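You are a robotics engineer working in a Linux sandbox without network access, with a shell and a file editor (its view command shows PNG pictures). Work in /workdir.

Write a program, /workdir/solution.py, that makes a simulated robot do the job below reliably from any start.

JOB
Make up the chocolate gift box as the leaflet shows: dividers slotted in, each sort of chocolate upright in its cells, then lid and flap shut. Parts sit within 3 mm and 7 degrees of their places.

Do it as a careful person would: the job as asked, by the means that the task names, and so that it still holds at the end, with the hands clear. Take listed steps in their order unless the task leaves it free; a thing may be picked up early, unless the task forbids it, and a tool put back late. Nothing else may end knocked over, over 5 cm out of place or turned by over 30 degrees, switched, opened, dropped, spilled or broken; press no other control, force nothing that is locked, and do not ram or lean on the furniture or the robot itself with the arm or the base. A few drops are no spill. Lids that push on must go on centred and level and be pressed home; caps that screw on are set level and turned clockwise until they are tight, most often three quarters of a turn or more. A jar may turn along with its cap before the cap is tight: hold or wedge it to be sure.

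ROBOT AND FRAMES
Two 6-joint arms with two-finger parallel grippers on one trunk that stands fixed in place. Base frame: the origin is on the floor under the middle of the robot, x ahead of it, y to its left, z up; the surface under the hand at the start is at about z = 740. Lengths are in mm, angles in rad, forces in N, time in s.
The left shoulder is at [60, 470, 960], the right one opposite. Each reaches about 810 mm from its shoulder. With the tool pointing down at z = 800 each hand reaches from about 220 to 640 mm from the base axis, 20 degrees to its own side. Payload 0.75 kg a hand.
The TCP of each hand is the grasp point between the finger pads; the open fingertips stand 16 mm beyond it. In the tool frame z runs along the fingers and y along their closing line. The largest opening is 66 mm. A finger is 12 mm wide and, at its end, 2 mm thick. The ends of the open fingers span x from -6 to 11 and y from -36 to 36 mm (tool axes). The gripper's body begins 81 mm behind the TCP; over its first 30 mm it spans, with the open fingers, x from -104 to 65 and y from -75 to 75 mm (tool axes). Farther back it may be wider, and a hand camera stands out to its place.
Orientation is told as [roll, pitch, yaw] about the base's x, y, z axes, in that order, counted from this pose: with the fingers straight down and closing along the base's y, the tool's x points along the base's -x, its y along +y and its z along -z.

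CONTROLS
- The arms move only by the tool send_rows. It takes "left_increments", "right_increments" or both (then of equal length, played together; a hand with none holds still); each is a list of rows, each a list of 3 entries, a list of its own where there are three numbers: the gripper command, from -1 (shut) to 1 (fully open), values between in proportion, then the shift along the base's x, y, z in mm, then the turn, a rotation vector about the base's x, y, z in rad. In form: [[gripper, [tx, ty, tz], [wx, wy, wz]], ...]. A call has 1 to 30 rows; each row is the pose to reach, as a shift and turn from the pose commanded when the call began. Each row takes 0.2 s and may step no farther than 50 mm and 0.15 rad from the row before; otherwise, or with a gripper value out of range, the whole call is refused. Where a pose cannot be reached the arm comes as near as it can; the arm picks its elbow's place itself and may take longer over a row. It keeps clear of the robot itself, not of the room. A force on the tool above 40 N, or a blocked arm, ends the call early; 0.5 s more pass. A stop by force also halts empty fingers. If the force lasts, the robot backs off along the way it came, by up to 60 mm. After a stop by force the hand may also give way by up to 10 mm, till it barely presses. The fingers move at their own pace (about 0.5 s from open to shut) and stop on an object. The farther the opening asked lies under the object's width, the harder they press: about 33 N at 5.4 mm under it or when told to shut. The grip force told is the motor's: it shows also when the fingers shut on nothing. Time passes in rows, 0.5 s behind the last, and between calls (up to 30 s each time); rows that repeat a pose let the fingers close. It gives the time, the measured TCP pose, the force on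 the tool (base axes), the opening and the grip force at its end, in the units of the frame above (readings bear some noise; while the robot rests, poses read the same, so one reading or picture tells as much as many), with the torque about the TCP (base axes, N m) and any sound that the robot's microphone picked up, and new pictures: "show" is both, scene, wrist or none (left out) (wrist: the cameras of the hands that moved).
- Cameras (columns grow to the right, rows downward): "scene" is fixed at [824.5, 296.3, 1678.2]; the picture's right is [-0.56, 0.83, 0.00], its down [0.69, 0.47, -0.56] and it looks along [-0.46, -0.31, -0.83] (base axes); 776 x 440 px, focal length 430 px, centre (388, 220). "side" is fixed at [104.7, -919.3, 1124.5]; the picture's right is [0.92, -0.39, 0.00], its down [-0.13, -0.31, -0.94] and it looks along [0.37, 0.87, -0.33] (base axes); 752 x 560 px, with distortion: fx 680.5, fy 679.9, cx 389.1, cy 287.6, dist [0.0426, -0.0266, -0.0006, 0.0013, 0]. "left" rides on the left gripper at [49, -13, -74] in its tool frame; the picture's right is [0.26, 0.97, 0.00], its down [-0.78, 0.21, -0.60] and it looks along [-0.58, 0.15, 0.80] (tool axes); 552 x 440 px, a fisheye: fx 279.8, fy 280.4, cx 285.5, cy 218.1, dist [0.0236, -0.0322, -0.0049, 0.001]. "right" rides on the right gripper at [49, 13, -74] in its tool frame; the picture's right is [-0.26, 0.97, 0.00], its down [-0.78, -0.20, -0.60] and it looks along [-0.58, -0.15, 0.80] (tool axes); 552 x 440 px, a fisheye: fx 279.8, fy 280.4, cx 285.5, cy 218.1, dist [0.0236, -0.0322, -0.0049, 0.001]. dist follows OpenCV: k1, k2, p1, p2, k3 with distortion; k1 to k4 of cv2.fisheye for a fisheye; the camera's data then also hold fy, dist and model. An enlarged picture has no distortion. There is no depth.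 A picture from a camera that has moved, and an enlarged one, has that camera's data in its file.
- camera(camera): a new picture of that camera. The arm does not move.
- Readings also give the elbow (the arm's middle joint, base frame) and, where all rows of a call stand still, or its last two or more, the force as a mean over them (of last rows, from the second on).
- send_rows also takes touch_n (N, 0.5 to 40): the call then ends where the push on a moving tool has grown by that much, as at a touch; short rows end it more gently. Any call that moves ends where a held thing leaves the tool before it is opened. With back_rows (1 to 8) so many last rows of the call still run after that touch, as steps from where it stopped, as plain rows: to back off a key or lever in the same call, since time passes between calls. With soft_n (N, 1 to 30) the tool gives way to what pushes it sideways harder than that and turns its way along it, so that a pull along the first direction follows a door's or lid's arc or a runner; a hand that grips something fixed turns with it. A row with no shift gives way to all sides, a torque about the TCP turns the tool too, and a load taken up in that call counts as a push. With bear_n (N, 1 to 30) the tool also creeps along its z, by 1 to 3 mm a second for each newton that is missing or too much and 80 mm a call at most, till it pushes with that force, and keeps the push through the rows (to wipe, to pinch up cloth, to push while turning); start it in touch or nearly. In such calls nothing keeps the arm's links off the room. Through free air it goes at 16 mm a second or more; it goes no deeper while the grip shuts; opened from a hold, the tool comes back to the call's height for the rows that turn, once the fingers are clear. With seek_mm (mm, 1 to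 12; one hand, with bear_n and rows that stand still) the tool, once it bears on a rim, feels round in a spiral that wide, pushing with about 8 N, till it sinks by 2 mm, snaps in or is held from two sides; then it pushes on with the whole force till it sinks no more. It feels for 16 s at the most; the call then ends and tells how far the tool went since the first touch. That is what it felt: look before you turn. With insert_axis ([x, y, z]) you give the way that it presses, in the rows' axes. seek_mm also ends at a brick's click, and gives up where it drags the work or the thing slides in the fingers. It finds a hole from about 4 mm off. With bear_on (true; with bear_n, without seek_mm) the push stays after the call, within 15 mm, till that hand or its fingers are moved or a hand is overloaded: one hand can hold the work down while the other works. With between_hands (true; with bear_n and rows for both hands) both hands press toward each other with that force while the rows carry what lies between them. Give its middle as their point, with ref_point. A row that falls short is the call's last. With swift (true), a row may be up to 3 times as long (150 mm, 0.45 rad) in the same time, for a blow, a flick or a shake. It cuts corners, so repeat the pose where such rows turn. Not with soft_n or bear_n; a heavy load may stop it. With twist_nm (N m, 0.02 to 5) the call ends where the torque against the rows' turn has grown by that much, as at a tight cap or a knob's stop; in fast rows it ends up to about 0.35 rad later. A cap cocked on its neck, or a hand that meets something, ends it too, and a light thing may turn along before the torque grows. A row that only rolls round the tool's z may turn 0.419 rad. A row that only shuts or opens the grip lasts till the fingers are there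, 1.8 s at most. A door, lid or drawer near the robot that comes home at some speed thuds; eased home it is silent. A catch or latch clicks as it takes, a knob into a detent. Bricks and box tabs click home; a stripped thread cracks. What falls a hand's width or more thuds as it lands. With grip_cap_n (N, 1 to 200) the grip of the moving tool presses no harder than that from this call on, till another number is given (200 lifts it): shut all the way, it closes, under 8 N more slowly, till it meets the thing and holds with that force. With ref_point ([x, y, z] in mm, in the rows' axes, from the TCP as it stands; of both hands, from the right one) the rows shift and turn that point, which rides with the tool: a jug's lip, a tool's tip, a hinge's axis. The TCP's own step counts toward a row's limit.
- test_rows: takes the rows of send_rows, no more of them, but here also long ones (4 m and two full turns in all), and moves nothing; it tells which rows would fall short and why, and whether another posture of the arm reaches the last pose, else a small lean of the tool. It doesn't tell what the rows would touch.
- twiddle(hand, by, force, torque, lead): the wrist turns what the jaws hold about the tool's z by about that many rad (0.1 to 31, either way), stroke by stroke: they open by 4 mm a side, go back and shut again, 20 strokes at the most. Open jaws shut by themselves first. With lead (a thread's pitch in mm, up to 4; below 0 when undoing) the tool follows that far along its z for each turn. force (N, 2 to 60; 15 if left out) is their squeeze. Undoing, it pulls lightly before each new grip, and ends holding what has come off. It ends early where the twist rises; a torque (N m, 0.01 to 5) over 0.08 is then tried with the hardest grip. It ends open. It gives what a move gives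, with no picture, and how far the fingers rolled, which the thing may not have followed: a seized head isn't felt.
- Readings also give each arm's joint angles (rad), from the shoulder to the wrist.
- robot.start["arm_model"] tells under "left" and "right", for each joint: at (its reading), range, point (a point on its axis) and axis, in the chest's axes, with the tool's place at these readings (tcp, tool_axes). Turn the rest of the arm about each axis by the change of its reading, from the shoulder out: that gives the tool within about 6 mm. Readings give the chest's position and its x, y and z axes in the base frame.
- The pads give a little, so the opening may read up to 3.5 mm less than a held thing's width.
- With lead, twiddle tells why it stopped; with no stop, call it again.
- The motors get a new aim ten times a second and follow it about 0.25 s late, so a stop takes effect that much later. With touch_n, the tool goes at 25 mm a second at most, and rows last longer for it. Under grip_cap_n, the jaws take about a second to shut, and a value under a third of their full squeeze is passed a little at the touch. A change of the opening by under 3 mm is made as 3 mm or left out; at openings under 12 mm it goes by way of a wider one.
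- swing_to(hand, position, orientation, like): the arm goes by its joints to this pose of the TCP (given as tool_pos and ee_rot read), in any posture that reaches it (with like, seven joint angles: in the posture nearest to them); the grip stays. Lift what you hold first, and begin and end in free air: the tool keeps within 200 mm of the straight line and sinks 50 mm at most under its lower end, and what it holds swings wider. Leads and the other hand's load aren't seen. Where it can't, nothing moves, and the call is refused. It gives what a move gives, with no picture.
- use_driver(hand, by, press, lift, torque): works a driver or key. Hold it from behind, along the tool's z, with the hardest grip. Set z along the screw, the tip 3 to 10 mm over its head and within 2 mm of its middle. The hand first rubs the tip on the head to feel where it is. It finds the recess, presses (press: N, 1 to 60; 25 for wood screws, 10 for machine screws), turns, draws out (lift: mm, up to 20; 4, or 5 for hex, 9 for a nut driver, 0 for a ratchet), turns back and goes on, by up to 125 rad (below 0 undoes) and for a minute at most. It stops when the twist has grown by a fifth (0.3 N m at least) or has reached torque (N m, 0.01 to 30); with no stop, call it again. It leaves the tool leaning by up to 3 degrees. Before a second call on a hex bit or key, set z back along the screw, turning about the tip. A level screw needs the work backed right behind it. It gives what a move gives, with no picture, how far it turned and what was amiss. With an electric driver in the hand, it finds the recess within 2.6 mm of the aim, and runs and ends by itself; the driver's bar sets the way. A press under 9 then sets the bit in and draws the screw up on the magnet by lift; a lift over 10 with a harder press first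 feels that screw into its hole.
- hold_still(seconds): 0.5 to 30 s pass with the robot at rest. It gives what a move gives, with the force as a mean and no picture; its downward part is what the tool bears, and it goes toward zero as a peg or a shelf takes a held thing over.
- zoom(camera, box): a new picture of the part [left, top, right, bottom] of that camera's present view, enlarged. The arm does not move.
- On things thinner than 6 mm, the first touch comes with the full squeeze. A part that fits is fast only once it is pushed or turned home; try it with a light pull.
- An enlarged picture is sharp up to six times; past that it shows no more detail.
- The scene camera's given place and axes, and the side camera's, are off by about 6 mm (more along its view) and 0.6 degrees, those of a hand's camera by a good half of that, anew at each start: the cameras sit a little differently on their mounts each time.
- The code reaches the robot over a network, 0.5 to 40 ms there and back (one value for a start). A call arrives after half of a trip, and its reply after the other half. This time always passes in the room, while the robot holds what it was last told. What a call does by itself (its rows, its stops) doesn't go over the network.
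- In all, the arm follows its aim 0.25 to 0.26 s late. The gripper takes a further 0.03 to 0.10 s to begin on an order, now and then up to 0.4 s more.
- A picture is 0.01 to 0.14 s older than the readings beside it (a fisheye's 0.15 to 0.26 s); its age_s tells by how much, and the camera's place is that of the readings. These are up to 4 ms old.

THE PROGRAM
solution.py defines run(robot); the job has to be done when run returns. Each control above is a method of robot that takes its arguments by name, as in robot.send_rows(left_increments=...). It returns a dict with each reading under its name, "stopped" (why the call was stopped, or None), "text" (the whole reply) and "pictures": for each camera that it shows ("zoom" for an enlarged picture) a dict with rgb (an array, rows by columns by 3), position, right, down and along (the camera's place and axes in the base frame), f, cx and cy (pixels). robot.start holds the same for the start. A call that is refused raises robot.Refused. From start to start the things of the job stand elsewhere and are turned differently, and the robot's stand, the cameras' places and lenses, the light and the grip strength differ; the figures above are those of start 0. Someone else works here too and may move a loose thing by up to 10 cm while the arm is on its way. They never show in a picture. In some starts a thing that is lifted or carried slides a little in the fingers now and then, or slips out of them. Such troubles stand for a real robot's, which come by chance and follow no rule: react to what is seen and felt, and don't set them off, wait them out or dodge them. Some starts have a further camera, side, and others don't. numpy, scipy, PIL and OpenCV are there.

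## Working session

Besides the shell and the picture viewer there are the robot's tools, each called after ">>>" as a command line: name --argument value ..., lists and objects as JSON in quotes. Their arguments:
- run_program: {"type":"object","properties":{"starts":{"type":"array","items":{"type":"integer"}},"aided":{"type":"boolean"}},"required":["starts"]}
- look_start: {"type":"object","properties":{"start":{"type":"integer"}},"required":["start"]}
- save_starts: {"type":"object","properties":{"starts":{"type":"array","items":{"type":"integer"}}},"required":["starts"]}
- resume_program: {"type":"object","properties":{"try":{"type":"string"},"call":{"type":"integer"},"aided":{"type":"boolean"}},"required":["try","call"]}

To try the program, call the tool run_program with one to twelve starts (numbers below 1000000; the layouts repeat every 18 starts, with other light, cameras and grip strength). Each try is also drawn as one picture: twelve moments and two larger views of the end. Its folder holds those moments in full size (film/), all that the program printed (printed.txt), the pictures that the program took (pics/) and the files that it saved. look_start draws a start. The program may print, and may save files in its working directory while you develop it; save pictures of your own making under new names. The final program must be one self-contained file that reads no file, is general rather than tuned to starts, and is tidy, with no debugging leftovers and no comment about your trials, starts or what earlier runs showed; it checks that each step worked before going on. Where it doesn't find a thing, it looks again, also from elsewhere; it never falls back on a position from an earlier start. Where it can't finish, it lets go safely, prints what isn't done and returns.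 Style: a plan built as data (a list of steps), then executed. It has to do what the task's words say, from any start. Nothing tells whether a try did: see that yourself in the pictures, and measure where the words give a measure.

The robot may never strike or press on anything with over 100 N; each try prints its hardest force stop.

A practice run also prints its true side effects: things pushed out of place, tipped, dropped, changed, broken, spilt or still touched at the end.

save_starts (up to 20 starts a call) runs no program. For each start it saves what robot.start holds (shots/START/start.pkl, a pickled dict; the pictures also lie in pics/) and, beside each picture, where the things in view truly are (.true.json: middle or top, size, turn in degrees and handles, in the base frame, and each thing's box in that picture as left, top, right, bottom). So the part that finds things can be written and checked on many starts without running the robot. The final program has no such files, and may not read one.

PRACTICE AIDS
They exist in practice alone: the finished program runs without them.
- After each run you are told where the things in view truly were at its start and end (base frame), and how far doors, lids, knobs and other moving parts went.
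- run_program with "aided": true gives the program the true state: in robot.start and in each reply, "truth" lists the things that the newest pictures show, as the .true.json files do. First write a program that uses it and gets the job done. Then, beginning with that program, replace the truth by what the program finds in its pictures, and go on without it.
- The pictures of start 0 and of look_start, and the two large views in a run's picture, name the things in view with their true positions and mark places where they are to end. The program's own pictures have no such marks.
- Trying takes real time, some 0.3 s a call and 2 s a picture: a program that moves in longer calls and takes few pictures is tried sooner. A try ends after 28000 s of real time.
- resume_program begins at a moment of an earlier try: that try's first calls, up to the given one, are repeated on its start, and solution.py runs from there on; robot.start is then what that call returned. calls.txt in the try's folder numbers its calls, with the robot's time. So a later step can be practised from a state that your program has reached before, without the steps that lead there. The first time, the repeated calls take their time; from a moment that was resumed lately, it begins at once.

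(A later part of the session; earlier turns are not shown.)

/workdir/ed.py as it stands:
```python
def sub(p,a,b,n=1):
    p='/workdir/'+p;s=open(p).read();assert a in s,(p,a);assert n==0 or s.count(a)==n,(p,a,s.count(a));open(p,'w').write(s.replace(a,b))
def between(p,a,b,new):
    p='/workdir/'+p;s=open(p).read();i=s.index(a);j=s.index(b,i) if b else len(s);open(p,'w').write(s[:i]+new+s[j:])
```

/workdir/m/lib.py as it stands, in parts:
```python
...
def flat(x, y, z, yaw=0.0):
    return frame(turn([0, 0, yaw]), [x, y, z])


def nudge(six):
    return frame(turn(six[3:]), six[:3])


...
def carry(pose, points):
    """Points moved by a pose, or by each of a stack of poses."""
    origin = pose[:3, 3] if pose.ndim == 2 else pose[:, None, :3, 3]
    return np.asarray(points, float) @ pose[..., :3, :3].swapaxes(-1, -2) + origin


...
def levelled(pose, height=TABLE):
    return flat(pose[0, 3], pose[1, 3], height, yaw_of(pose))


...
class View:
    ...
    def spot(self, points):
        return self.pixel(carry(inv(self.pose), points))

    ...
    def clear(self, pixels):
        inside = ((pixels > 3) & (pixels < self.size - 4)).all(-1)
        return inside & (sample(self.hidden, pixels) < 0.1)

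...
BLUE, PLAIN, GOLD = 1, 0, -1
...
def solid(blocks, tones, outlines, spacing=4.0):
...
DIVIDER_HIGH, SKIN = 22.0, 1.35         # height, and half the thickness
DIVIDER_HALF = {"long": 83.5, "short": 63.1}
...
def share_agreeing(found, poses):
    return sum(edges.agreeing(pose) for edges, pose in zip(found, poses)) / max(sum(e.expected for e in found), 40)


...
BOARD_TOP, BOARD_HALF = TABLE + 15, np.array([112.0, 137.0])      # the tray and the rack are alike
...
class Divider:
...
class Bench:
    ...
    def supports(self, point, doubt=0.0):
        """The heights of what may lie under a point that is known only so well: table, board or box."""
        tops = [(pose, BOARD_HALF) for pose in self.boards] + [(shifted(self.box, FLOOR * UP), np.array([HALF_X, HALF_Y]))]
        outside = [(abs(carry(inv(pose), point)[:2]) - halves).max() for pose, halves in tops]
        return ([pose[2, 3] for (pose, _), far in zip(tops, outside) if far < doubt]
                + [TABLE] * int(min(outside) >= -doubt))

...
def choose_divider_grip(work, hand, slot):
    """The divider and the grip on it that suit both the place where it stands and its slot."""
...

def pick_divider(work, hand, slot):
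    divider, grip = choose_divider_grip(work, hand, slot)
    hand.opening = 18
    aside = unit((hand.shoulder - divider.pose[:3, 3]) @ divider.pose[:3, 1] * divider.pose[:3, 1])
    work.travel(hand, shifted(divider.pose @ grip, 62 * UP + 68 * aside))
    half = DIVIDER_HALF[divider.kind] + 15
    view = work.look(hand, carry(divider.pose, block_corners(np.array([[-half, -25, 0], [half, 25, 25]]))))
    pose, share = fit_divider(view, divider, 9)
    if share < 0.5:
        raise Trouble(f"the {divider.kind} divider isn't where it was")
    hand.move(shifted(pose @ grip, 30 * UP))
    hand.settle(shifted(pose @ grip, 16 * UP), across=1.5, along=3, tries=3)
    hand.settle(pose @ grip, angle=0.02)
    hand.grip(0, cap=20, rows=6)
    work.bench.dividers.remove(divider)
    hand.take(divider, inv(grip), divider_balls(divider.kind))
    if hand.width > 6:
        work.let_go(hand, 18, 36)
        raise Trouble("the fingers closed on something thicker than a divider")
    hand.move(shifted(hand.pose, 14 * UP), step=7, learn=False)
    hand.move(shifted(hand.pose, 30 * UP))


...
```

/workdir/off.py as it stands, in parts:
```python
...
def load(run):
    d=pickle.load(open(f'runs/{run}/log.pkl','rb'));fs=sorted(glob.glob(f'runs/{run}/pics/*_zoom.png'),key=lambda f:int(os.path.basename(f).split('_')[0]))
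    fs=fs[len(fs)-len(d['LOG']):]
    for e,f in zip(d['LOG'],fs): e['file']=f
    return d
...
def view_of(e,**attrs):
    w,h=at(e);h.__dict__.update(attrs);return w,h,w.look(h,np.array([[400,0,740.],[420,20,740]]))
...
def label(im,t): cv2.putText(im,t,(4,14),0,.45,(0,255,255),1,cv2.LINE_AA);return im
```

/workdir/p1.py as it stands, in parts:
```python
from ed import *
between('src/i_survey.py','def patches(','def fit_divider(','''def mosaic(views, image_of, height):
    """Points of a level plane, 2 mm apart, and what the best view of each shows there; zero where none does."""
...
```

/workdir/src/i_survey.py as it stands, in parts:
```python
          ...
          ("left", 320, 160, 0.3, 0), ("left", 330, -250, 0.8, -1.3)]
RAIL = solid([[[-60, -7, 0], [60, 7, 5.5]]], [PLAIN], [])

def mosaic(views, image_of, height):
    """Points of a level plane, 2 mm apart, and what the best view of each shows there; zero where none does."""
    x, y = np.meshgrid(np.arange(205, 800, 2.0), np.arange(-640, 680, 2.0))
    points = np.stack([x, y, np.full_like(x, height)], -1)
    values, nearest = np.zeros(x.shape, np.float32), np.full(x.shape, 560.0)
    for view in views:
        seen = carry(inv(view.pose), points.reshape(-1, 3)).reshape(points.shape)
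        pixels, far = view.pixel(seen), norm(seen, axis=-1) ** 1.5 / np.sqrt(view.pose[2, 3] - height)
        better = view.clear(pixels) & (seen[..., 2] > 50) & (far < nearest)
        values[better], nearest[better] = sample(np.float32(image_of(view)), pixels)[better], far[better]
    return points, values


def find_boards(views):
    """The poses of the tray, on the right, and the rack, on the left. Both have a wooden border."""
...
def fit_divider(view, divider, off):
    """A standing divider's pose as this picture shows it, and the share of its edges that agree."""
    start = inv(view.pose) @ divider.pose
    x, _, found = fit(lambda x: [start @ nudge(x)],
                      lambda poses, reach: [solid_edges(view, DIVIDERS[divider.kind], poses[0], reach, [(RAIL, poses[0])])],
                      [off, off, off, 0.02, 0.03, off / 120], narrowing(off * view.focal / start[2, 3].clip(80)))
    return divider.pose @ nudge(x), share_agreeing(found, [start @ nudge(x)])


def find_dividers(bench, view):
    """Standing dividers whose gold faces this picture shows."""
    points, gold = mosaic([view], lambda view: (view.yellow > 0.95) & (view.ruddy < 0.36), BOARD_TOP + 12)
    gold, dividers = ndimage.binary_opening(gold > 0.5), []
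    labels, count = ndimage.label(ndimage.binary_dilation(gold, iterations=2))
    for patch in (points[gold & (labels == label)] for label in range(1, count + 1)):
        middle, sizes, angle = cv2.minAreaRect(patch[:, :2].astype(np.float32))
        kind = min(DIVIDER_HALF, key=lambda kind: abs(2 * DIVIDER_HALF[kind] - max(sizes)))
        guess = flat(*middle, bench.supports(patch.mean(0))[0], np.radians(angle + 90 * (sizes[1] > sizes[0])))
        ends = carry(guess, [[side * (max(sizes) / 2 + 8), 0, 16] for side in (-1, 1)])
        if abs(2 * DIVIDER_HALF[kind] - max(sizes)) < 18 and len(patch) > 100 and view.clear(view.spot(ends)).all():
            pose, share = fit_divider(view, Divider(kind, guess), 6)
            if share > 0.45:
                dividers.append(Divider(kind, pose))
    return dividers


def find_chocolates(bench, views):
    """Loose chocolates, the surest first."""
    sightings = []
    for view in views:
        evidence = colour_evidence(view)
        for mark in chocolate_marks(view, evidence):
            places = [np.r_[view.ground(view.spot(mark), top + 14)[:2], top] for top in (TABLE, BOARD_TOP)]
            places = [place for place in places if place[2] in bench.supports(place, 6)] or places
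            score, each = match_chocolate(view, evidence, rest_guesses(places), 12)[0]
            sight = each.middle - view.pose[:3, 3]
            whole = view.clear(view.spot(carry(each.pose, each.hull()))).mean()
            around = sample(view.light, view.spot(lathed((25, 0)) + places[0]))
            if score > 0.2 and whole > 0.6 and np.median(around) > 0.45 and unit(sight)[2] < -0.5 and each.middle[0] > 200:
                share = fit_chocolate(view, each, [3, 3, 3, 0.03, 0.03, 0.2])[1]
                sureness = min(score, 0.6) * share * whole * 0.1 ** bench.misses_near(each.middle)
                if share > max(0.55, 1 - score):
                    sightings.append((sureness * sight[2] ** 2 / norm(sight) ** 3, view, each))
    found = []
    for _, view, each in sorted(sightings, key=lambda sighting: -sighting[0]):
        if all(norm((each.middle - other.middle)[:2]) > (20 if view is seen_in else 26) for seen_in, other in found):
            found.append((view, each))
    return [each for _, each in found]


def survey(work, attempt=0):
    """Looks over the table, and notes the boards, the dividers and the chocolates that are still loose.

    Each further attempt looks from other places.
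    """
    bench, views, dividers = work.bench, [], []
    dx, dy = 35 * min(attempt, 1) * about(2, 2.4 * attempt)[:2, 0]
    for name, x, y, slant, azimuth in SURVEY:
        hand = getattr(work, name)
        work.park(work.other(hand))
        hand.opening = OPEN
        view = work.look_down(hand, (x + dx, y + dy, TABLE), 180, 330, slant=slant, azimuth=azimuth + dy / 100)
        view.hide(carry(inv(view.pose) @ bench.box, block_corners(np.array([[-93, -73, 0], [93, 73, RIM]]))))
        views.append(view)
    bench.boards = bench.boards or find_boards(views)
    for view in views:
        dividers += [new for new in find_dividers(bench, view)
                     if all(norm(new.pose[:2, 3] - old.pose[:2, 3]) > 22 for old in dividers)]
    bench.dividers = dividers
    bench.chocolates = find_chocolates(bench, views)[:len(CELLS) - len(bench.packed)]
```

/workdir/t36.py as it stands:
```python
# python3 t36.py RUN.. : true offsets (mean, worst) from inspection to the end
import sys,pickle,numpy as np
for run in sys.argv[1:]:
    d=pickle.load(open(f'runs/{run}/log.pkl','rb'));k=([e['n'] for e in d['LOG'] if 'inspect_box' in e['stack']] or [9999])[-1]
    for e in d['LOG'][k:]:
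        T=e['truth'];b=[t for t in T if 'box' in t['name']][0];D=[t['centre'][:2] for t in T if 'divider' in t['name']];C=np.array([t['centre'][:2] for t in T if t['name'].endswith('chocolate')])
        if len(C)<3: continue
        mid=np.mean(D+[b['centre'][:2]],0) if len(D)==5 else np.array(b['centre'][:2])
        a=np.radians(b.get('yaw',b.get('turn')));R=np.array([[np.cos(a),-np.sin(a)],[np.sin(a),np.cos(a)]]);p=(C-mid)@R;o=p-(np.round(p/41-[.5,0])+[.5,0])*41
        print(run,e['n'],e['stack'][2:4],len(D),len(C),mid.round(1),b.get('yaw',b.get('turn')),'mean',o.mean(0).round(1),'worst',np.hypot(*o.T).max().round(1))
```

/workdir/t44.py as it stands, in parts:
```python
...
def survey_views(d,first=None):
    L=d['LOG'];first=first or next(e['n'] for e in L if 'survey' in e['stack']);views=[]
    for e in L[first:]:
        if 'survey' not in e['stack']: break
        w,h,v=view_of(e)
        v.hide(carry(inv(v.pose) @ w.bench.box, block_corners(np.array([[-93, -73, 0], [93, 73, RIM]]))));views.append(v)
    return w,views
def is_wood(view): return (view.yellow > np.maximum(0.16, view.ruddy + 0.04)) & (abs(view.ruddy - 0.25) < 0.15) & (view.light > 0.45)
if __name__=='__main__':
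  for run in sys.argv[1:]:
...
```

View /workdir/v/a.png

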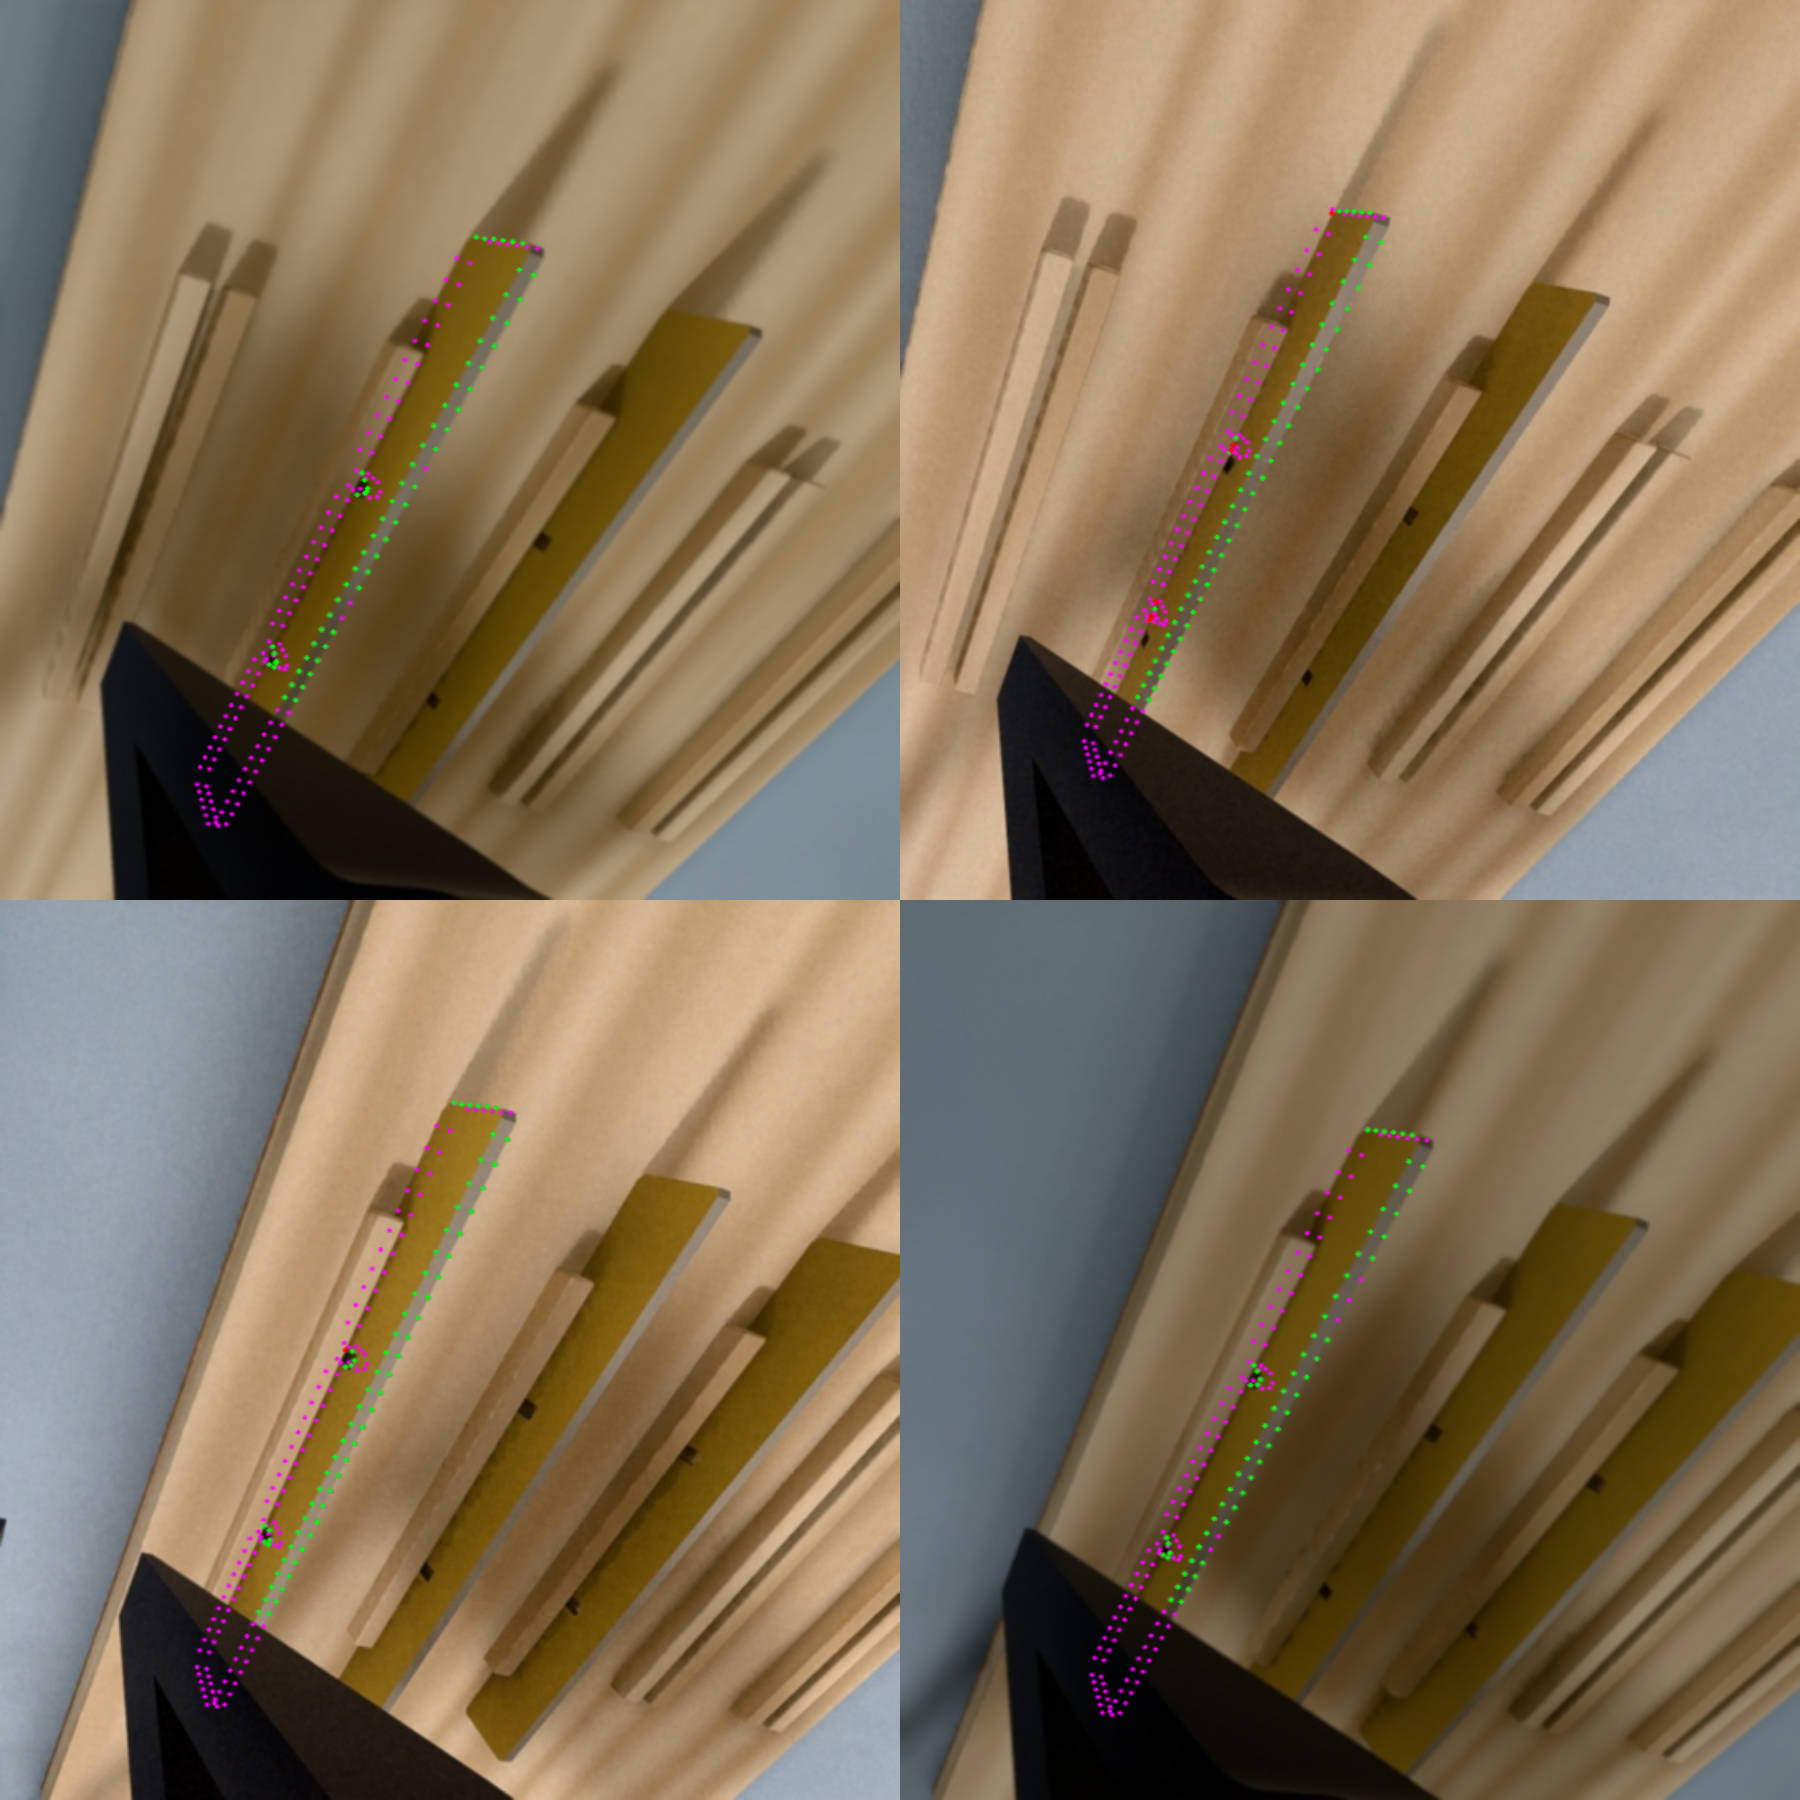

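```bash
cd /workdir; cat > p2.py <<'E'
from ed import *
sub('src/i_survey.py','RAIL = solid([[[-60, -7, 0], [60, 7, 5.5]]], [PLAIN], [])','RAIL = solid([[[-55, -7, 0], [55, 7, 8]]], [PLAIN], [])')
sub('src/i_survey.py','[off, off, off, 0.02, 0.03, off / 120]','[off, off, 3, 0.07, 0.02, off / 120]')
between('src/i_survey.py','def find_dividers(','def find_chocolates(','''def find_dividers(bench, views):
    """Standing dividers, told by their gold faces. Part of a long one may pass for a short one, so the long come first."""
    sightings, found = [], []
    for view in views:
        points, gold = mosaic([view], lambda view: (view.yellow > 0.95) & (view.ruddy < 0.36), BOARD_TOP + 12)
        gold = ndimage.binary_opening(gold > 0.5)
        labels, count = ndimage.label(ndimage.binary_dilation(gold, iterations=2))
        for patch in (points[gold & (labels == label)] for label in range(1, count + 1)):
            middle, sizes, angle = cv2.minAreaRect(patch[:, :2].astype(np.float32))
            kind = min(DIVIDER_HALF, key=lambda kind: abs(2 * DIVIDER_HALF[kind] - max(sizes)))
            guess = flat(*middle, bench.supports(patch.mean(0))[0], np.radians(angle + 90 * (sizes[1] > sizes[0])))
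            ends = carry(guess, [[side * (max(sizes) / 2 + 8), 0, 16] for side in (-1, 1)])
            if abs(2 * DIVIDER_HALF[kind] - max(sizes)) < 18 and len(patch) > 100 and view.clear(view.spot(ends)).all():
                pose, share = fit_divider(view, Divider(kind, guess), 6)
                sightings.append((share + 0.15 * (kind == "long"), Divider(kind, pose)))
    for merit, new in sorted(sightings, key=lambda sighting: -sighting[0]):
        if merit > 0.5 and all((abs(carry(inv(old.pose), new.pose[:3, 3])[:2]) > [90, 22]).any() for old in found):
            found.append(new)
    return found


''')
between('src/i_survey.py','    for view in views:\n        dividers +=','    bench.chocolates = find_choc','    bench.dividers = find_dividers(bench, views)\n')
sub('src/i_survey.py','bench, views, dividers = work.bench, [], []','bench, views = work.bench, []')
sub('src/i_survey.py','''    """A standing divider's pose as this picture shows it, and the share of its edges that agree."""''','''    """A standing divider's pose as this picture shows it, set upright, and the share of its edges that agree."""''')
sub('src/i_survey.py','''    return divider.pose @ nudge(x), share_agreeing(found, [start @ nudge(x)])''','''    pose = divider.pose @ nudge(x)
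    return levelled(pose @ flat(0, 0, DIVIDER_HIGH / 2), pose[2, 3]), share_agreeing(found, [start @ nudge(x)])''')
E
python3 p2.py; cat > t52.py <<'E'
# all divider sightings in surveys and picks
import sys
exec(open('t44.py').read().split("if __name__")[0])
for run in sys.argv[1:]:
    d=load(run);w,views=survey_views(d);w.bench.boards=find_boards(views);f=find_dividers(w.bench,views)
    print(run,[(x.kind[0],*x.pose[:3,3].round().astype(int).tolist()) for x in f])
    for e in d['LOG']:
        if 'pick_divider' in e['stack']:
            w,h,v=view_of(e);slot=len(w.bench.seated)
            try: dv,grip=choose_divider_grip(w,h,slot)
            except Trouble: continue
            pose,share=fit_divider(v,dv,9);print('   ',e['n'],dv.kind[0],pose[:3,3],round(share,2),[(t['centre'],t['tilt']) for t in e['truth'] or [] if norm(np.subtract(t['centre'],dv.pose[:3,3]))<25])
E
python3 t52.py 033_start37 033_start40 033_start43 033_start44 033_start46 033_start47 032_start0 032_start5 032_start12 032_start17; cat t35.py
```

```text
033_start37 [('l', 505, 327, 756), ('l', 464, 327, 758), ('s', 378, 323, 757), ('s', 336, 320, 756), ('s', 420, 324, 757)]
    25 l [461.2 320.5 755.7] 0.97 [([447.0, 334.0, 766.0], 0)]
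    61 s [376.3 317.2 756.6] 1.0 [([362.0, 329.0, 766.0], 0)]
    73 s [418.  319.1 756.7] 0.98 [([404.0, 331.0, 766.0], 0)]
033_start40 [('l', 562, 372, 752), ('l', 523, 382, 751), ('s', 485, 394, 755), ('s', 442, 404, 754), ('s', 402, 415, 754)]
    25 l [524.  379.8 753.3] 1.0 [([538.0, 371.0, 766.0], 0)]
    37 l [564.4 368.8 753.6] 1.0 [([578.0, 360.0, 766.0], 0)]
    53 s [400.8 412.1 754.2] 0.99 [([416.0, 405.0, 766.0], 0)]
    69 s [439.7 402.  754.2] 1.0 [([455.0, 394.0, 766.0], 0)]
    81 s [480.3 391.  754.1] 1.0 [([495.0, 383.0, 766.0], 0)]
033_start43 [('l', 546, 336, 757), ('l', 507, 318, 757), ('s', 468, 301, 757), ('s', 431, 282, 755), ('s', 392, 267, 754)]
    25 l [506.9 315.2 756.1] 0.99 [([501.0, 318.0, 766.0], 0)]
    37 l [545.1 332.1 756.2] 0.99 [([539.0, 335.0, 766.0], 0)]
    49 s [429.3 281.8 756. ] 1.0 [([424.0, 284.0, 766.0], 0)]
    61 s [391.2 265.  756.2] 1.0 [([386.0, 266.0, 766.0], 0)]
    73 s [467.9 298.5 756.4] 1.0 [([463.0, 301.0, 766.0], 0)]
033_start44 [('l', 530, 449, 754), ('l', 488, 444, 753), ('s', 362, 431, 754), ('s', 404, 435, 754), ('s', 446, 440, 754)]
    25 l [485.7 438.6 755.4] 0.98 [([487.0, 441.0, 766.0], 0)]
    37 l [528.  442.5 755.7] 0.99 [([529.0, 446.0, 766.0], 0)]
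    53 s [359.  426.8 755.1] 1.0 [([361.0, 429.0, 766.0], 0)]
    65 s [401.1 430.7 755.1] 1.0 [([403.0, 433.0, 766.0], 0)]
    77 s [441.9 434.8 755.3] 1.0 [([444.0, 437.0, 766.0], 0)]
033_start46 [('l', 538, 342, 752), ('s', 454, 341, 755), ('l', 496, 341, 752), ('s', 371, 340, 752), ('s', 413, 340, 752)]
    25 l [494.9 338.2 754.2] 0.98 [([501.0, 341.0, 766.0], 0)]
    54 l [538.2 339.3 753.8] 0.99 [([544.0, 342.0, 766.0], 0)]
    70 s [368.9 336.4 753.6] 0.92 [([376.0, 339.0, 766.0], 0)]
    86 s [411.2 337.1 753.5] 0.95 [([418.0, 340.0, 766.0], 0)]
    100 s [410.1 337.  753.4] 0.97 [([417.0, 339.0, 766.0], 0)]
    120 s [452.1 337.9 753.7] 0.99 [([459.0, 340.0, 766.0], 0)]
033_start47 [('l', 547, 346, 754), ('l', 505, 350, 755), ('s', 420, 363, 754), ('s', 462, 351, 757), ('s', 377, 366, 756)]
    46 l [499.5 344.5 755.9] 0.98 [([500.0, 347.0, 766.0], 0)]
    58 l [539.9 339.9 756. ] 0.99 [([541.0, 342.0, 766.0], 0)]
    70 s [371.  359.4 755.1] 1.0 [([373.0, 360.0, 766.0], 0)]
    86 s [410.1 354.8 754.9] 1.0 [([412.0, 356.0, 766.0], 7)]
    100 s [411.5 354.6 755.4] 0.96 [([413.0, 356.0, 766.0], 0)]
    112 s [452.9 349.9 755.9] 1.0 [([455.0, 352.0, 766.0], 0)]
032_start0 [('l', 522, 322, 754), ('l', 480, 323, 755), ('s', 439, 330, 754), ('s', 397, 332, 755), ('s', 355, 331, 753)]
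    21 l [477.4 321.6 755.5] 0.99 [([491.0, 326.0, 766.0], 0)]
    44 l [519.4 318.5 755.5] 0.97 [([532.0, 323.0, 766.0], 0)]
    53 s [350.7 330.5 754.4] 0.97 [([364.0, 332.0, 766.0], 0)]
    89 s [391.1 327.4 754.7] 0.97 [([405.0, 330.0, 766.0], 0)]
    102 s [433.3 324.6 755. ] 0.99 [([447.0, 328.0, 766.0], 0)]
032_start5 [('l', 536, 306, 750), ('l', 494, 315, 751), ('s', 453, 322, 756), ('s', 371, 342, 753), ('s', 407, 337, 754)]
    21 l [491.7 309.6 755.4] 0.98 [([495.0, 316.0, 766.0], 0)]
    34 l [532.8 299.5 755.5] 0.98 [([536.0, 306.0, 766.0], 0)]
    47 s [368.  339.9 754.3] 1.0 [([372.0, 344.0, 766.0], 0)]
    56 s [408.5 330.  754.8] 0.99 [([413.0, 335.0, 766.0], 0)]
    65 s [448.4 320.4 754. ] 1.0 [([452.0, 326.0, 766.0], 0)]
032_start12 [('l', 546, 330, 753), ('l', 504, 337, 753), ('s', 421, 352, 754), ('s', 379, 357, 755), ('s', 462, 342, 755)]
    21 l [500.6 332.6 754.5] 1.0 [([501.0, 337.0, 766.0], 0)]
    30 l [541.6 325.5 754.8] 0.99 [([542.0, 330.0, 766.0], 0)]
    66 s [375.2 354.3 754.7] 1.0 [([376.0, 357.0, 766.0], 0)]
    77 s [417.9 346.6 754.9] 0.99 [([419.0, 350.0, 766.0], 0)]
    86 s [459.3 339.6 755.1] 1.0 [([460.0, 343.0, 766.0], 0)]
032_start17 [('l', 451, 361, 755), ('l', 492, 353, 753), ('s', 404, 365, 754), ('s', 368, 376, 755)]
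    23 l [450.2 359.2 754.6] 0.99 [([449.0, 361.0, 766.0], 0)]
    32 l [491.  351.3 754.5] 0.99 [([489.0, 353.0, 766.0], 0)]
    41 s [366.3 375.  754.7] 0.99 [([365.0, 376.0, 766.0], 0)]
    50 s [407.8 367.3 754.7] 1.0 [([406.0, 369.0, 766.0], 0)]
    95 s [324.7 382.9 754.6] 1.0 [([324.0, 384.0, 766.0], 0)]
# python3 t35.py RUN.. : placements: settle calls, error before release, offset after
import sys,re,numpy as np
for run in sys.argv[1:]:
    L=open(f'runs/{run}/dbg.txt').read().split('\n');out=[]
    for k,l in enumerate(L):
        if l.startswith('   cell'):
            a=[float(x) for x in re.search(r'\[([^\]]*)\]',l).group(1).split()];s=re.search(r'settle (\w)\w* (\d+) \[([^\]]*)\]',L[k-1])
            p=next((x for x in L[k:k+8] if 'placed' in x),None)
            if p: m=re.search(r'placed (\d+) (\w)\w* \[([^\]]*)\] (\S+) (\S+)',p);b=[float(x) for x in m.group(3).split()]
            out.append(f"{m.group(2)}{m.group(1)}{s.group(1)} n{s.group(2)} e{np.hypot(*a[:2]):.1f} z{a[2]:.0f}>{np.hypot(*b):.1f}" if p else '?')
    print(run,' | '.join(out))
```

```bash
cd /workdir; python3 t35.py 033_start37 033_start40 033_start43 033_start44 033_start46 033_start47 032_start0 032_start5 032_start12 032_start17; cat t48.py; python3 t36.py 033_start37 033_start46 033_start47
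```

```text
033_start37 s1r n5 e0.4 z5>0.6 | f0r n0 e0.8 z7>0.7 | f5r n5 e0.7 z6>0.4 | n2r n1 e0.7 z8>0.2 | f6r n0 e0.3 z7>0.8 | s3r n1 e0.2 z3>1.2 | f11r n2 e0.1 z6>3.1 | n4r n9 e1.0 z3>1.3 | s8r n1 e0.4 z7>0.6 | s10r n6 e0.6 z5>0.4 | n7r n3 e0.5 z5>0.9 | n9r n10 e0.5 z5>0.8
033_start40 s1r n2 e0.5 z6>0.9 | n2r n4 e0.6 z7>0.9 | f0r n3 e0.7 z7>0.5 | s3r n2 e0.0 z5>1.3 | s8r n5 e0.8 z9>0.6 | s10r n4 e0.4 z1>0.5 | f5r n2 e0.4 z5>0.6 | n4r n4 e0.3 z5>0.3 | n7r n3 e0.7 z5>1.4 | f6r n7 e0.5 z7>1.2 | f11r n6 e0.6 z8>1.4
033_start43 n2r n4 e0.6 z6>0.9 | f0r n3 e0.0 z2>0.4 | n4r n1 e0.2 z6>0.3 | n7r n3 e0.5 z7>0.7 | s1r n0 e0.4 z5>0.8 | f5r n4 e0.5 z5>0.8 | n9r n1 e0.4 z6>1.0 | f6r n2 e0.4 z7>0.3 | s3r n1 e0.5 z6>0.9 | f11r n1 e0.8 z9>4.8 | s8r n3 e0.1 z6>1.4 | s10r n1 e0.4 z5>1.1
033_start44 s1r n3 e0.3 z8>0.2 | f0r n2 e0.4 z7>1.0 | f5r n2 e0.7 z7>1.1 | n2r n5 e0.5 z9>0.6 | n4r n1 e0.4 z5>0.1 | f6r n7 e1.0 z5>1.6 | s3r n4 e0.5 z8>0.9 | f11r n6 e0.8 z7>0.7 | s8r n4 e0.6 z6>0.7 | n7r n7 e0.4 z8>1.3 | s10r n3 e0.2 z5>0.2
033_start46 s1r n4 e0.3 z4>1.3 | n2r n10 e0.8 z8>0.4 | s3r n1 e0.5 z7>0.9 | f0r n3 e0.7 z6>1.5 | f5r n2 e0.2 z4>0.6 | s8r n2 e0.6 z6>1.2 | n4r n1 e0.3 z3>1.5 | s10r n2 e0.6 z6>1.5 | f6r n3 e0.5 z5>0.9 | f11r n7 e0.4 z5>0.4 | n7r n6 e0.9 z7>1.0 | n9r n2 e0.6 z3>1.0
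033_start47 n2r n5 e0.4 z6>0.6 | n4r n3 e0.6 z5>0.7 | f0r n3 e0.5 z5>0.3 | s1r n3 e0.5 z5>1.6 | s3r n4 e0.2 z4>1.1 | f5r n8 e0.8 z5>1.9 | f6r n4 e0.4 z7>0.7 | f11r n7 e0.7 z6>0.2 | n7r n4 e0.4 z7>0.8 | n9r n5 e0.8 z4>1.0 | s8r n8 e1.1 z7>1.1 | s10r n3 e0.2 z3>0.1
032_start0 n2r n1 e0.4 z3>1.3 | s1r n1 e0.7 z5>1.1 | s3r n1 e0.1 z3>0.5 | s8r n5 e0.4 z4>1.5 | f0r n6 e0.5 z6>0.9 | n4r n6 e0.7 z8>0.2 | n7r n4 e0.7 z6>0.7 | n9r n4 e0.6 z4>0.9 | f5r n4 e0.7 z6>0.5 | f6r n3 e0.4 z4>1.6 | f11r n2 e0.6 z6>1.1 | s10r n4 e0.6 z6>0.6
032_start5 n2r n6 e0.6 z5>1.4 | f0r n4 e0.6 z6>1.2 | s1r n6 e2.5 z7>3.2 | n4r n5 e0.1 z6>0.4 | f5r n6 e1.0 z7>1.6 | n7r n2 e0.2 z7>3.4 | s3r n1 e0.4 z4>1.7 | f6r n1 e0.7 z6>1.1 | n9r n1 e0.6 z3>1.2 | f11r n4 e0.7 z6>0.9 | s8r n2 e0.4 z6>0.8 | s10r n2 e0.1 z6>0.9
032_start12 f0r n6 e0.2 z2>0.4 | s1r n1 e0.2 z4>0.5 | n2r n6 e0.5 z5>0.7 | f5r n2 e0.7 z6>0.9 | s3r n3 e0.3 z9>0.2 | n4r n4 e0.7 z8>0.8 | f6r n1 e0.5 z6>1.6 | n7r n3 e0.7 z4>0.8 | n9r n1 e0.6 z3>1.3 | s8r n3 e0.3 z6>0.9 | f11r n4 e0.7 z4>0.6 | s10r n6 e1.5 z4>1.9
032_start17 n2r n1 e0.2 z8>0.4 | f0r n1 e0.4 z6>1.3 | n4r n6 e1.1 z5>1.4 | s1r n4 e0.5 z7>1.3 | s3r n3 e0.7 z3>1.4 | f5r n6 e2.1 z2>1.9 | s8r n6 e1.3 z1>1.1 | f6r n5 e0.4 z6>0.4 | n7r n6 e1.3 z4>1.8 | f11l n6 e0.6 z3>1.4 | s10l n1 e0.3 z7>0.9
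# true in-cell offsets over time
import sys,pickle,numpy as np
d=pickle.load(open(f'runs/{sys.argv[1]}/log.pkl','rb'));last=None
for e in d['LOG'][int(sys.argv[2]):int(sys.argv[3])]:
    T=e['truth'] or [];b=[t for t in T if 'box' in t['name']]
    if not b: continue
    b=b[0];a=np.radians(b.get('yaw',b.get('turn')));R=np.array([[np.cos(a),-np.sin(a)],[np.sin(a),np.cos(a)]]);o={}
    for t in T:
        if t['name'].endswith('chocolate') and t['centre'][2]<765:
            p=(np.array(t['centre'][:2])-b['centre'][:2])@R
            if (abs(p)<[85,65]).all(): k=np.round(p/41-[.5,0]);o[int((1-k[1])*4+k[0]+2)]=(p-(k+[.5,0])*41).round().astype(int).tolist()
    s=f"{b['centre'][:2]} {b.get('yaw',b.get('turn'))} "+' '.join(f'{k}:{v[0]},{v[1]}' for k,v in sorted(o.items()))
    if s!=last: print(e['n'],e['call'],e['hand'][0],e['stack'][2][:8],s)
    last=s
033_start37 247 ['look_into_box', 'inspect_box'] 5 10 [331.  29.] -21.0 mean [-0.1  0.5] worst 1.8
033_start37 248 ['begin_stroke', 'shut_lid'] 5 10 [331.  29.] -21.0 mean [-0.1  0.5] worst 1.8
033_start37 249 ['see_lid', 'shut_lid'] 5 10 [331.  29.] -21.0 mean [-0.1  0.5] worst 1.8
033_start37 250 ['begin_stroke', 'shut_flap'] 5 10 [331.  29.] -21.0 mean [-0.1  0.5] worst 1.8
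033_start37 251 ['see_lid', 'shut_flap'] 5 10 [332.   30.8] -21.0 mean [-0.3 -0.2] worst 2.0
033_start46 194 ['look_into_box', 'inspect_box'] 5 10 [336.   16.5] -30.0 mean [-0.1  0.4] worst 1.8
033_start46 195 ['begin_stroke', 'shut_lid'] 5 10 [336.   16.5] -30.0 mean [-0.1  0.4] worst 1.8
033_start46 196 ['see_lid', 'shut_lid'] 5 10 [336.   16.5] -30.0 mean [-0.1  0.4] worst 1.8
033_start46 197 ['begin_stroke', 'shut_flap'] 5 10 [336.   16.5] -30.0 mean [-0.1  0.4] worst 1.8
033_start46 198 ['see_lid', 'shut_flap'] 5 10 [336.   17.3] -30.0 mean [0.3 0. ] worst 1.5
033_start47 200 ['look_into_box', 'inspect_box'] 5 10 [332.8  47.7] -40.0 mean [-0.4 -0.1] worst 1.6
033_start47 201 ['begin_stroke', 'shut_lid'] 5 10 [332.8  47.7] -40.0 mean [-0.4 -0.1] worst 1.6
033_start47 202 ['see_lid', 'shut_lid'] 5 10 [332.8  47.7] -40.0 mean [-0.4 -0.1] worst 1.6
033_start47 203 ['begin_stroke', 'shut_flap'] 5 10 [332.8  47.7] -40.0 mean [-0.4 -0.1] worst 1.6
033_start47 204 ['see_lid', 'shut_flap'] 5 10 [335.  51.] -40.0 mean [-0.3 -0.4] worst 1.5
```

```bash
cd /workdir; cat t47.py; grep -n "placed 11" runs/033_start37/dbg.txt runs/033_start43/dbg.txt | cut -c1-200; python3 - <<'E'
import pickle
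for r in ('033_start37','033_start43'):
    d=pickle.load(open(f'/workdir/runs/{r}/log.pkl','rb'));print([(e['n'],e['stack'][2][:7],e['stack'][3][:7]) for e in d['LOG'] if 'check_cell' in e['stack'] or 'look_into_box' in e['stack']])
E
```

```text
# python3 t47.py RUN cell n.. : in-cell fits
import sys
exec(open('off.py').read())
d=load(sys.argv[1]);L=d['LOG'];ims=[]
for a in sys.argv[2:]:
    n,cell=map(int,a.split(':'));w,h,v=view_of(L[n]);sort,place=CELLS[cell]
    wanted=Chocolate(sort,w.bench.box@flat(*place));box=w.see_box(v.without([carry(wanted.pose,wanted.hull(4))]))
    TXT.clear();truth_near=lambda *a:'';o=see_in_cell(w,v,box,sort,cell);print(n,h.name,TXT[-1])
    c=Chocolate(sort,box@flat(*place+np.r_[o if o is not None else [0,0],0]));v2=v.without(w.bench.covers(box,v.pose[:3,3],c.middle))
    r=30*v.focal/norm(c.middle-v.pose[:3,3])
    ims+=[label(crop(bgr(v),v.spot(c.middle),r,380),a),zoomed(v2,c,380,span=60)]
grid(ims,4)
runs/033_start37/dbg.txt:205:   placed 11 foil [-2.4 -2. ] 0.97 1.06 [('foil', [371.0, -32.0, 757.0], 0)]
runs/033_start37/dbg.txt:210:   placed 11 foil [-0.6 -6. ] 0.43 0.65 [('foil', [373.0, -31.0, 757.0], 0)]
runs/033_start37/dbg.txt:388:   placed 11 foil [-0.  -0.8] 0.99 1.02 [('foil', [374.0, -31.0, 757.0], 0)]
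runs/033_start43/dbg.txt:256:   placed 11 foil [ 3.  -3.7] 0.73 1.01 [('foil', [365.0, -54.0, 757.0], 0)]
runs/033_start43/dbg.txt:261:   placed 11 foil [3.9 0.8] 1.0 0.95 [('foil', [363.0, -55.0, 757.0], 0)]
runs/033_start43/dbg.txt:266:   placed 11 foil [ 1.3 -2.3] 0.97 0.87 [('foil', [359.0, -57.0, 757.0], 0)]
runs/033_start43/dbg.txt:271:   placed 11 foil [-0.5 -1.8] 0.92 1.04 [('foil', [358.0, -56.0, 757.0], 0)]
runs/033_start43/dbg.txt:283:   placed 11 foil [-0.2 -2.4] 0.87 1.05 [('foil', [358.0, -56.0, 757.0], 0)]
runs/033_start43/dbg.txt:321:   placed 11 foil [-0.1 -2.4] 0.86 1.02 [('foil', [358.0, -56.0, 757.0], 0)]
runs/033_start43/dbg.txt:333:   placed 11 foil [-0.2 -2.3] 0.9 1.05 [('foil', [358.0, -56.0, 757.0], 0)]
runs/033_start43/dbg.txt:357:   placed 11 foil [ 0.4 -1.5] 0.84 0.98 [('foil', [356.0, -58.0, 757.0], 0)]
runs/033_start43/dbg.txt:403:   placed 11 foil [ 0.6 -2. ] 0.88 1.01 [('foil', [358.0, -55.0, 757.0], 0)]
runs/033_start43/dbg.txt:415:   placed 11 foil [ 0.5 -2.1] 0.85 1.03 [('foil', [358.0, -55.0, 757.0], 0)]
runs/033_start43/dbg.txt:454:   placed 11 foil [ 0.3 -2.5] 0.94 1.03 [('foil', [363.0, -52.0, 757.0], 0)]
runs/033_start43/dbg.txt:466:   placed 11 foil [ 0.3 -2.5] 0.91 1.05 [('foil', [363.0, -52.0, 757.0], 0)]
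runs/033_start43/dbg.txt:505:   placed 11 foil [-0.7 -4.3] 0.91 1.11 [('foil', [367.0, -45.0, 757.0], 0)]
runs/033_start43/dbg.txt:517:   placed 11 foil [-0.7 -4.3] 0.91 1.11 [('foil', [367.0, -45.0, 757.0], 0)]
[(87, 'check_c', 'pack_ch'), (91, 'check_c', 'pack_ch'), (95, 'check_c', 'pack_ch'), (101, 'check_c', 'pack_ch'), (105, 'check_c', 'pack_ch'), (109, 'check_c', 'pack_ch'), (111, 'look_in', 'take_st'), (126, 'check_c', 'pack_ch'), (128, 'check_c', 'settle_'), (129, 'look_in', 'take_st'), (141, 'look_in', 'take_st'), (156, 'check_c', 'pack_ch'), (160, 'check_c', 'pack_ch'), (161, 'look_in', 'take_st'), (176, 'look_in', 'take_st'), (191, 'look_in', 'take_st'), (208, 'check_c', 'pack_ch'), (210, 'look_in', 'take_st'), (228, 'check_c', 'pack_ch'), (229, 'look_in', 'take_st'), (246, 'check_c', 'pack_ch'), (247, 'look_in', 'inspect')]
[(87, 'check_c', 'pack_ch'), (91, 'check_c', 'pack_ch'), (95, 'check_c', 'pack_ch'), (99, 'check_c', 'pack_ch'), (103, 'check_c', 'pack_ch'), (107, 'check_c', 'pack_ch'), (111, 'check_c', 'pack_ch'), (119, 'check_c', 'pack_ch'), (125, 'check_c', 'pack_ch'), (132, 'check_c', 'pack_ch'), (134, 'check_c', 'settle_'), (136, 'check_c', 'settle_'), (138, 'check_c', 'settle_'), (139, 'look_in', 'take_st'), (158, 'check_c', 'pack_ch'), (159, 'look_in', 'take_st'), (171, 'look_in', 'take_st'), (186, 'check_c', 'pack_ch'), (187, 'look_in', 'inspect'), (188, 'check_c', 'inspect'), (190, 'check_c', 'settle_'), (192, 'check_c', 'settle_'), (193, 'check_c', 'inspect'), (195, 'check_c', 'settle_'), (196, 'check_c', 'inspect'), (198, 'check_c', 'settle_'), (200, 'check_c', 'settle_'), (202, 'check_c', 'settle_'), (203, 'look_in', 'take_st'), (215, 'look_in', 'inspect'), (216, 'check_c', 'inspect'), (218, 'check_c', 'settle_'), (220, 'check_c', 'settle_'),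 (222, 'check_c', 'settle_'), (224, 'check_c', 'settle_'), (226, 'check_c', 'settle_'), (227, 'look_in', 'take_st'), (239, 'look_in', 'inspect'), (240, 'check_c', 'inspect'), (242, 'check_c', 'settle_'), (244, 'check_c', 'settle_'), (246, 'check_c', 'settle_'), (248, 'check_c', 'settle_'), (250, 'check_c', 'settle_'), (251, 'look_in', 'take_st'), (263, 'look_in', 'inspect'), (264, 'check_c', 'inspect'), (266, 'check_c', 'settle_')]
```

```bash
cd /workdir; python3 t48.py 033_start37 124 132;python3 t48.py 033_start43 128 140; python3 t47.py 033_start37 126:11 128:11 129:11 141:11; cp v/a.png v/b.png; python3 t47.py 033_start43 132:11 134:11 136:11 139:11; python3 -c "
import cv2,numpy as np
cv2.imwrite('v/a.png',np.vstack([cv2.imread('v/b.png'),cv2.imread('v/a.png')]))"
```

```text
124 419 r pack_cho [334.0, 34.0] -22.0 1:1,0 2:0,0 3:1,-1 5:0,0 6:0,0
126 432 r check_ce [331.0, 29.0] -21.0 1:-1,0 2:-1,1 3:1,0 5:-1,0 6:0,0 11:-2,-2
128 445 r check_ce [331.0, 29.0] -21.0 1:-1,0 2:-1,1 3:1,1 5:-1,0 6:0,0 11:-1,0
128 468 r pick_cho [331.0, 14.0] -30.0 1:-1,0 2:0,0 4:1,-1 5:1,0 6:0,1 7:0,2 9:1,-1
132 484 r check_ce [331.0, 14.0] -30.0 1:-1,0 2:0,0 4:1,-1 5:1,0 6:0,1 7:0,2 9:1,-1 11:2,-1
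134 497 r check_ce [320.0, 8.0] -24.0 1:0,2 2:2,4 4:1,0 5:2,2 6:1,3 7:1,4 9:1,-1 11:3,1
136 509 r check_ce [320.0, 7.0] -24.0 1:0,2 2:2,5 4:1,0 5:1,2 6:0,3 7:0,3 9:0,0 11:0,-2
138 525 r check_ce [320.0, 8.0] -24.0 1:0,2 2:3,5 4:1,0 5:2,2 6:1,3 7:0,3 9:1,-1 11:-1,-2
126 right    placed 11 foil [-2.4 -2. ] 0.97 1.06 
128 right    placed 11 foil [-0.6 -6. ] 0.43 0.65 
129 right    placed 11 foil [-0.  -0.7] 0.99 1.06 
141 right    placed 11 foil [-0.  -0.8] 0.98 1.05 
132 right    placed 11 foil [ 3.  -3.7] 0.73 1.01 
134 right    placed 11 foil [3.9 0.8] 1.0 0.95 
136 right    placed 11 foil [ 1.3 -2.3] 0.97 0.87 
139 right    placed 11 foil [-0.2 -2.4] 0.87 1.05 
```

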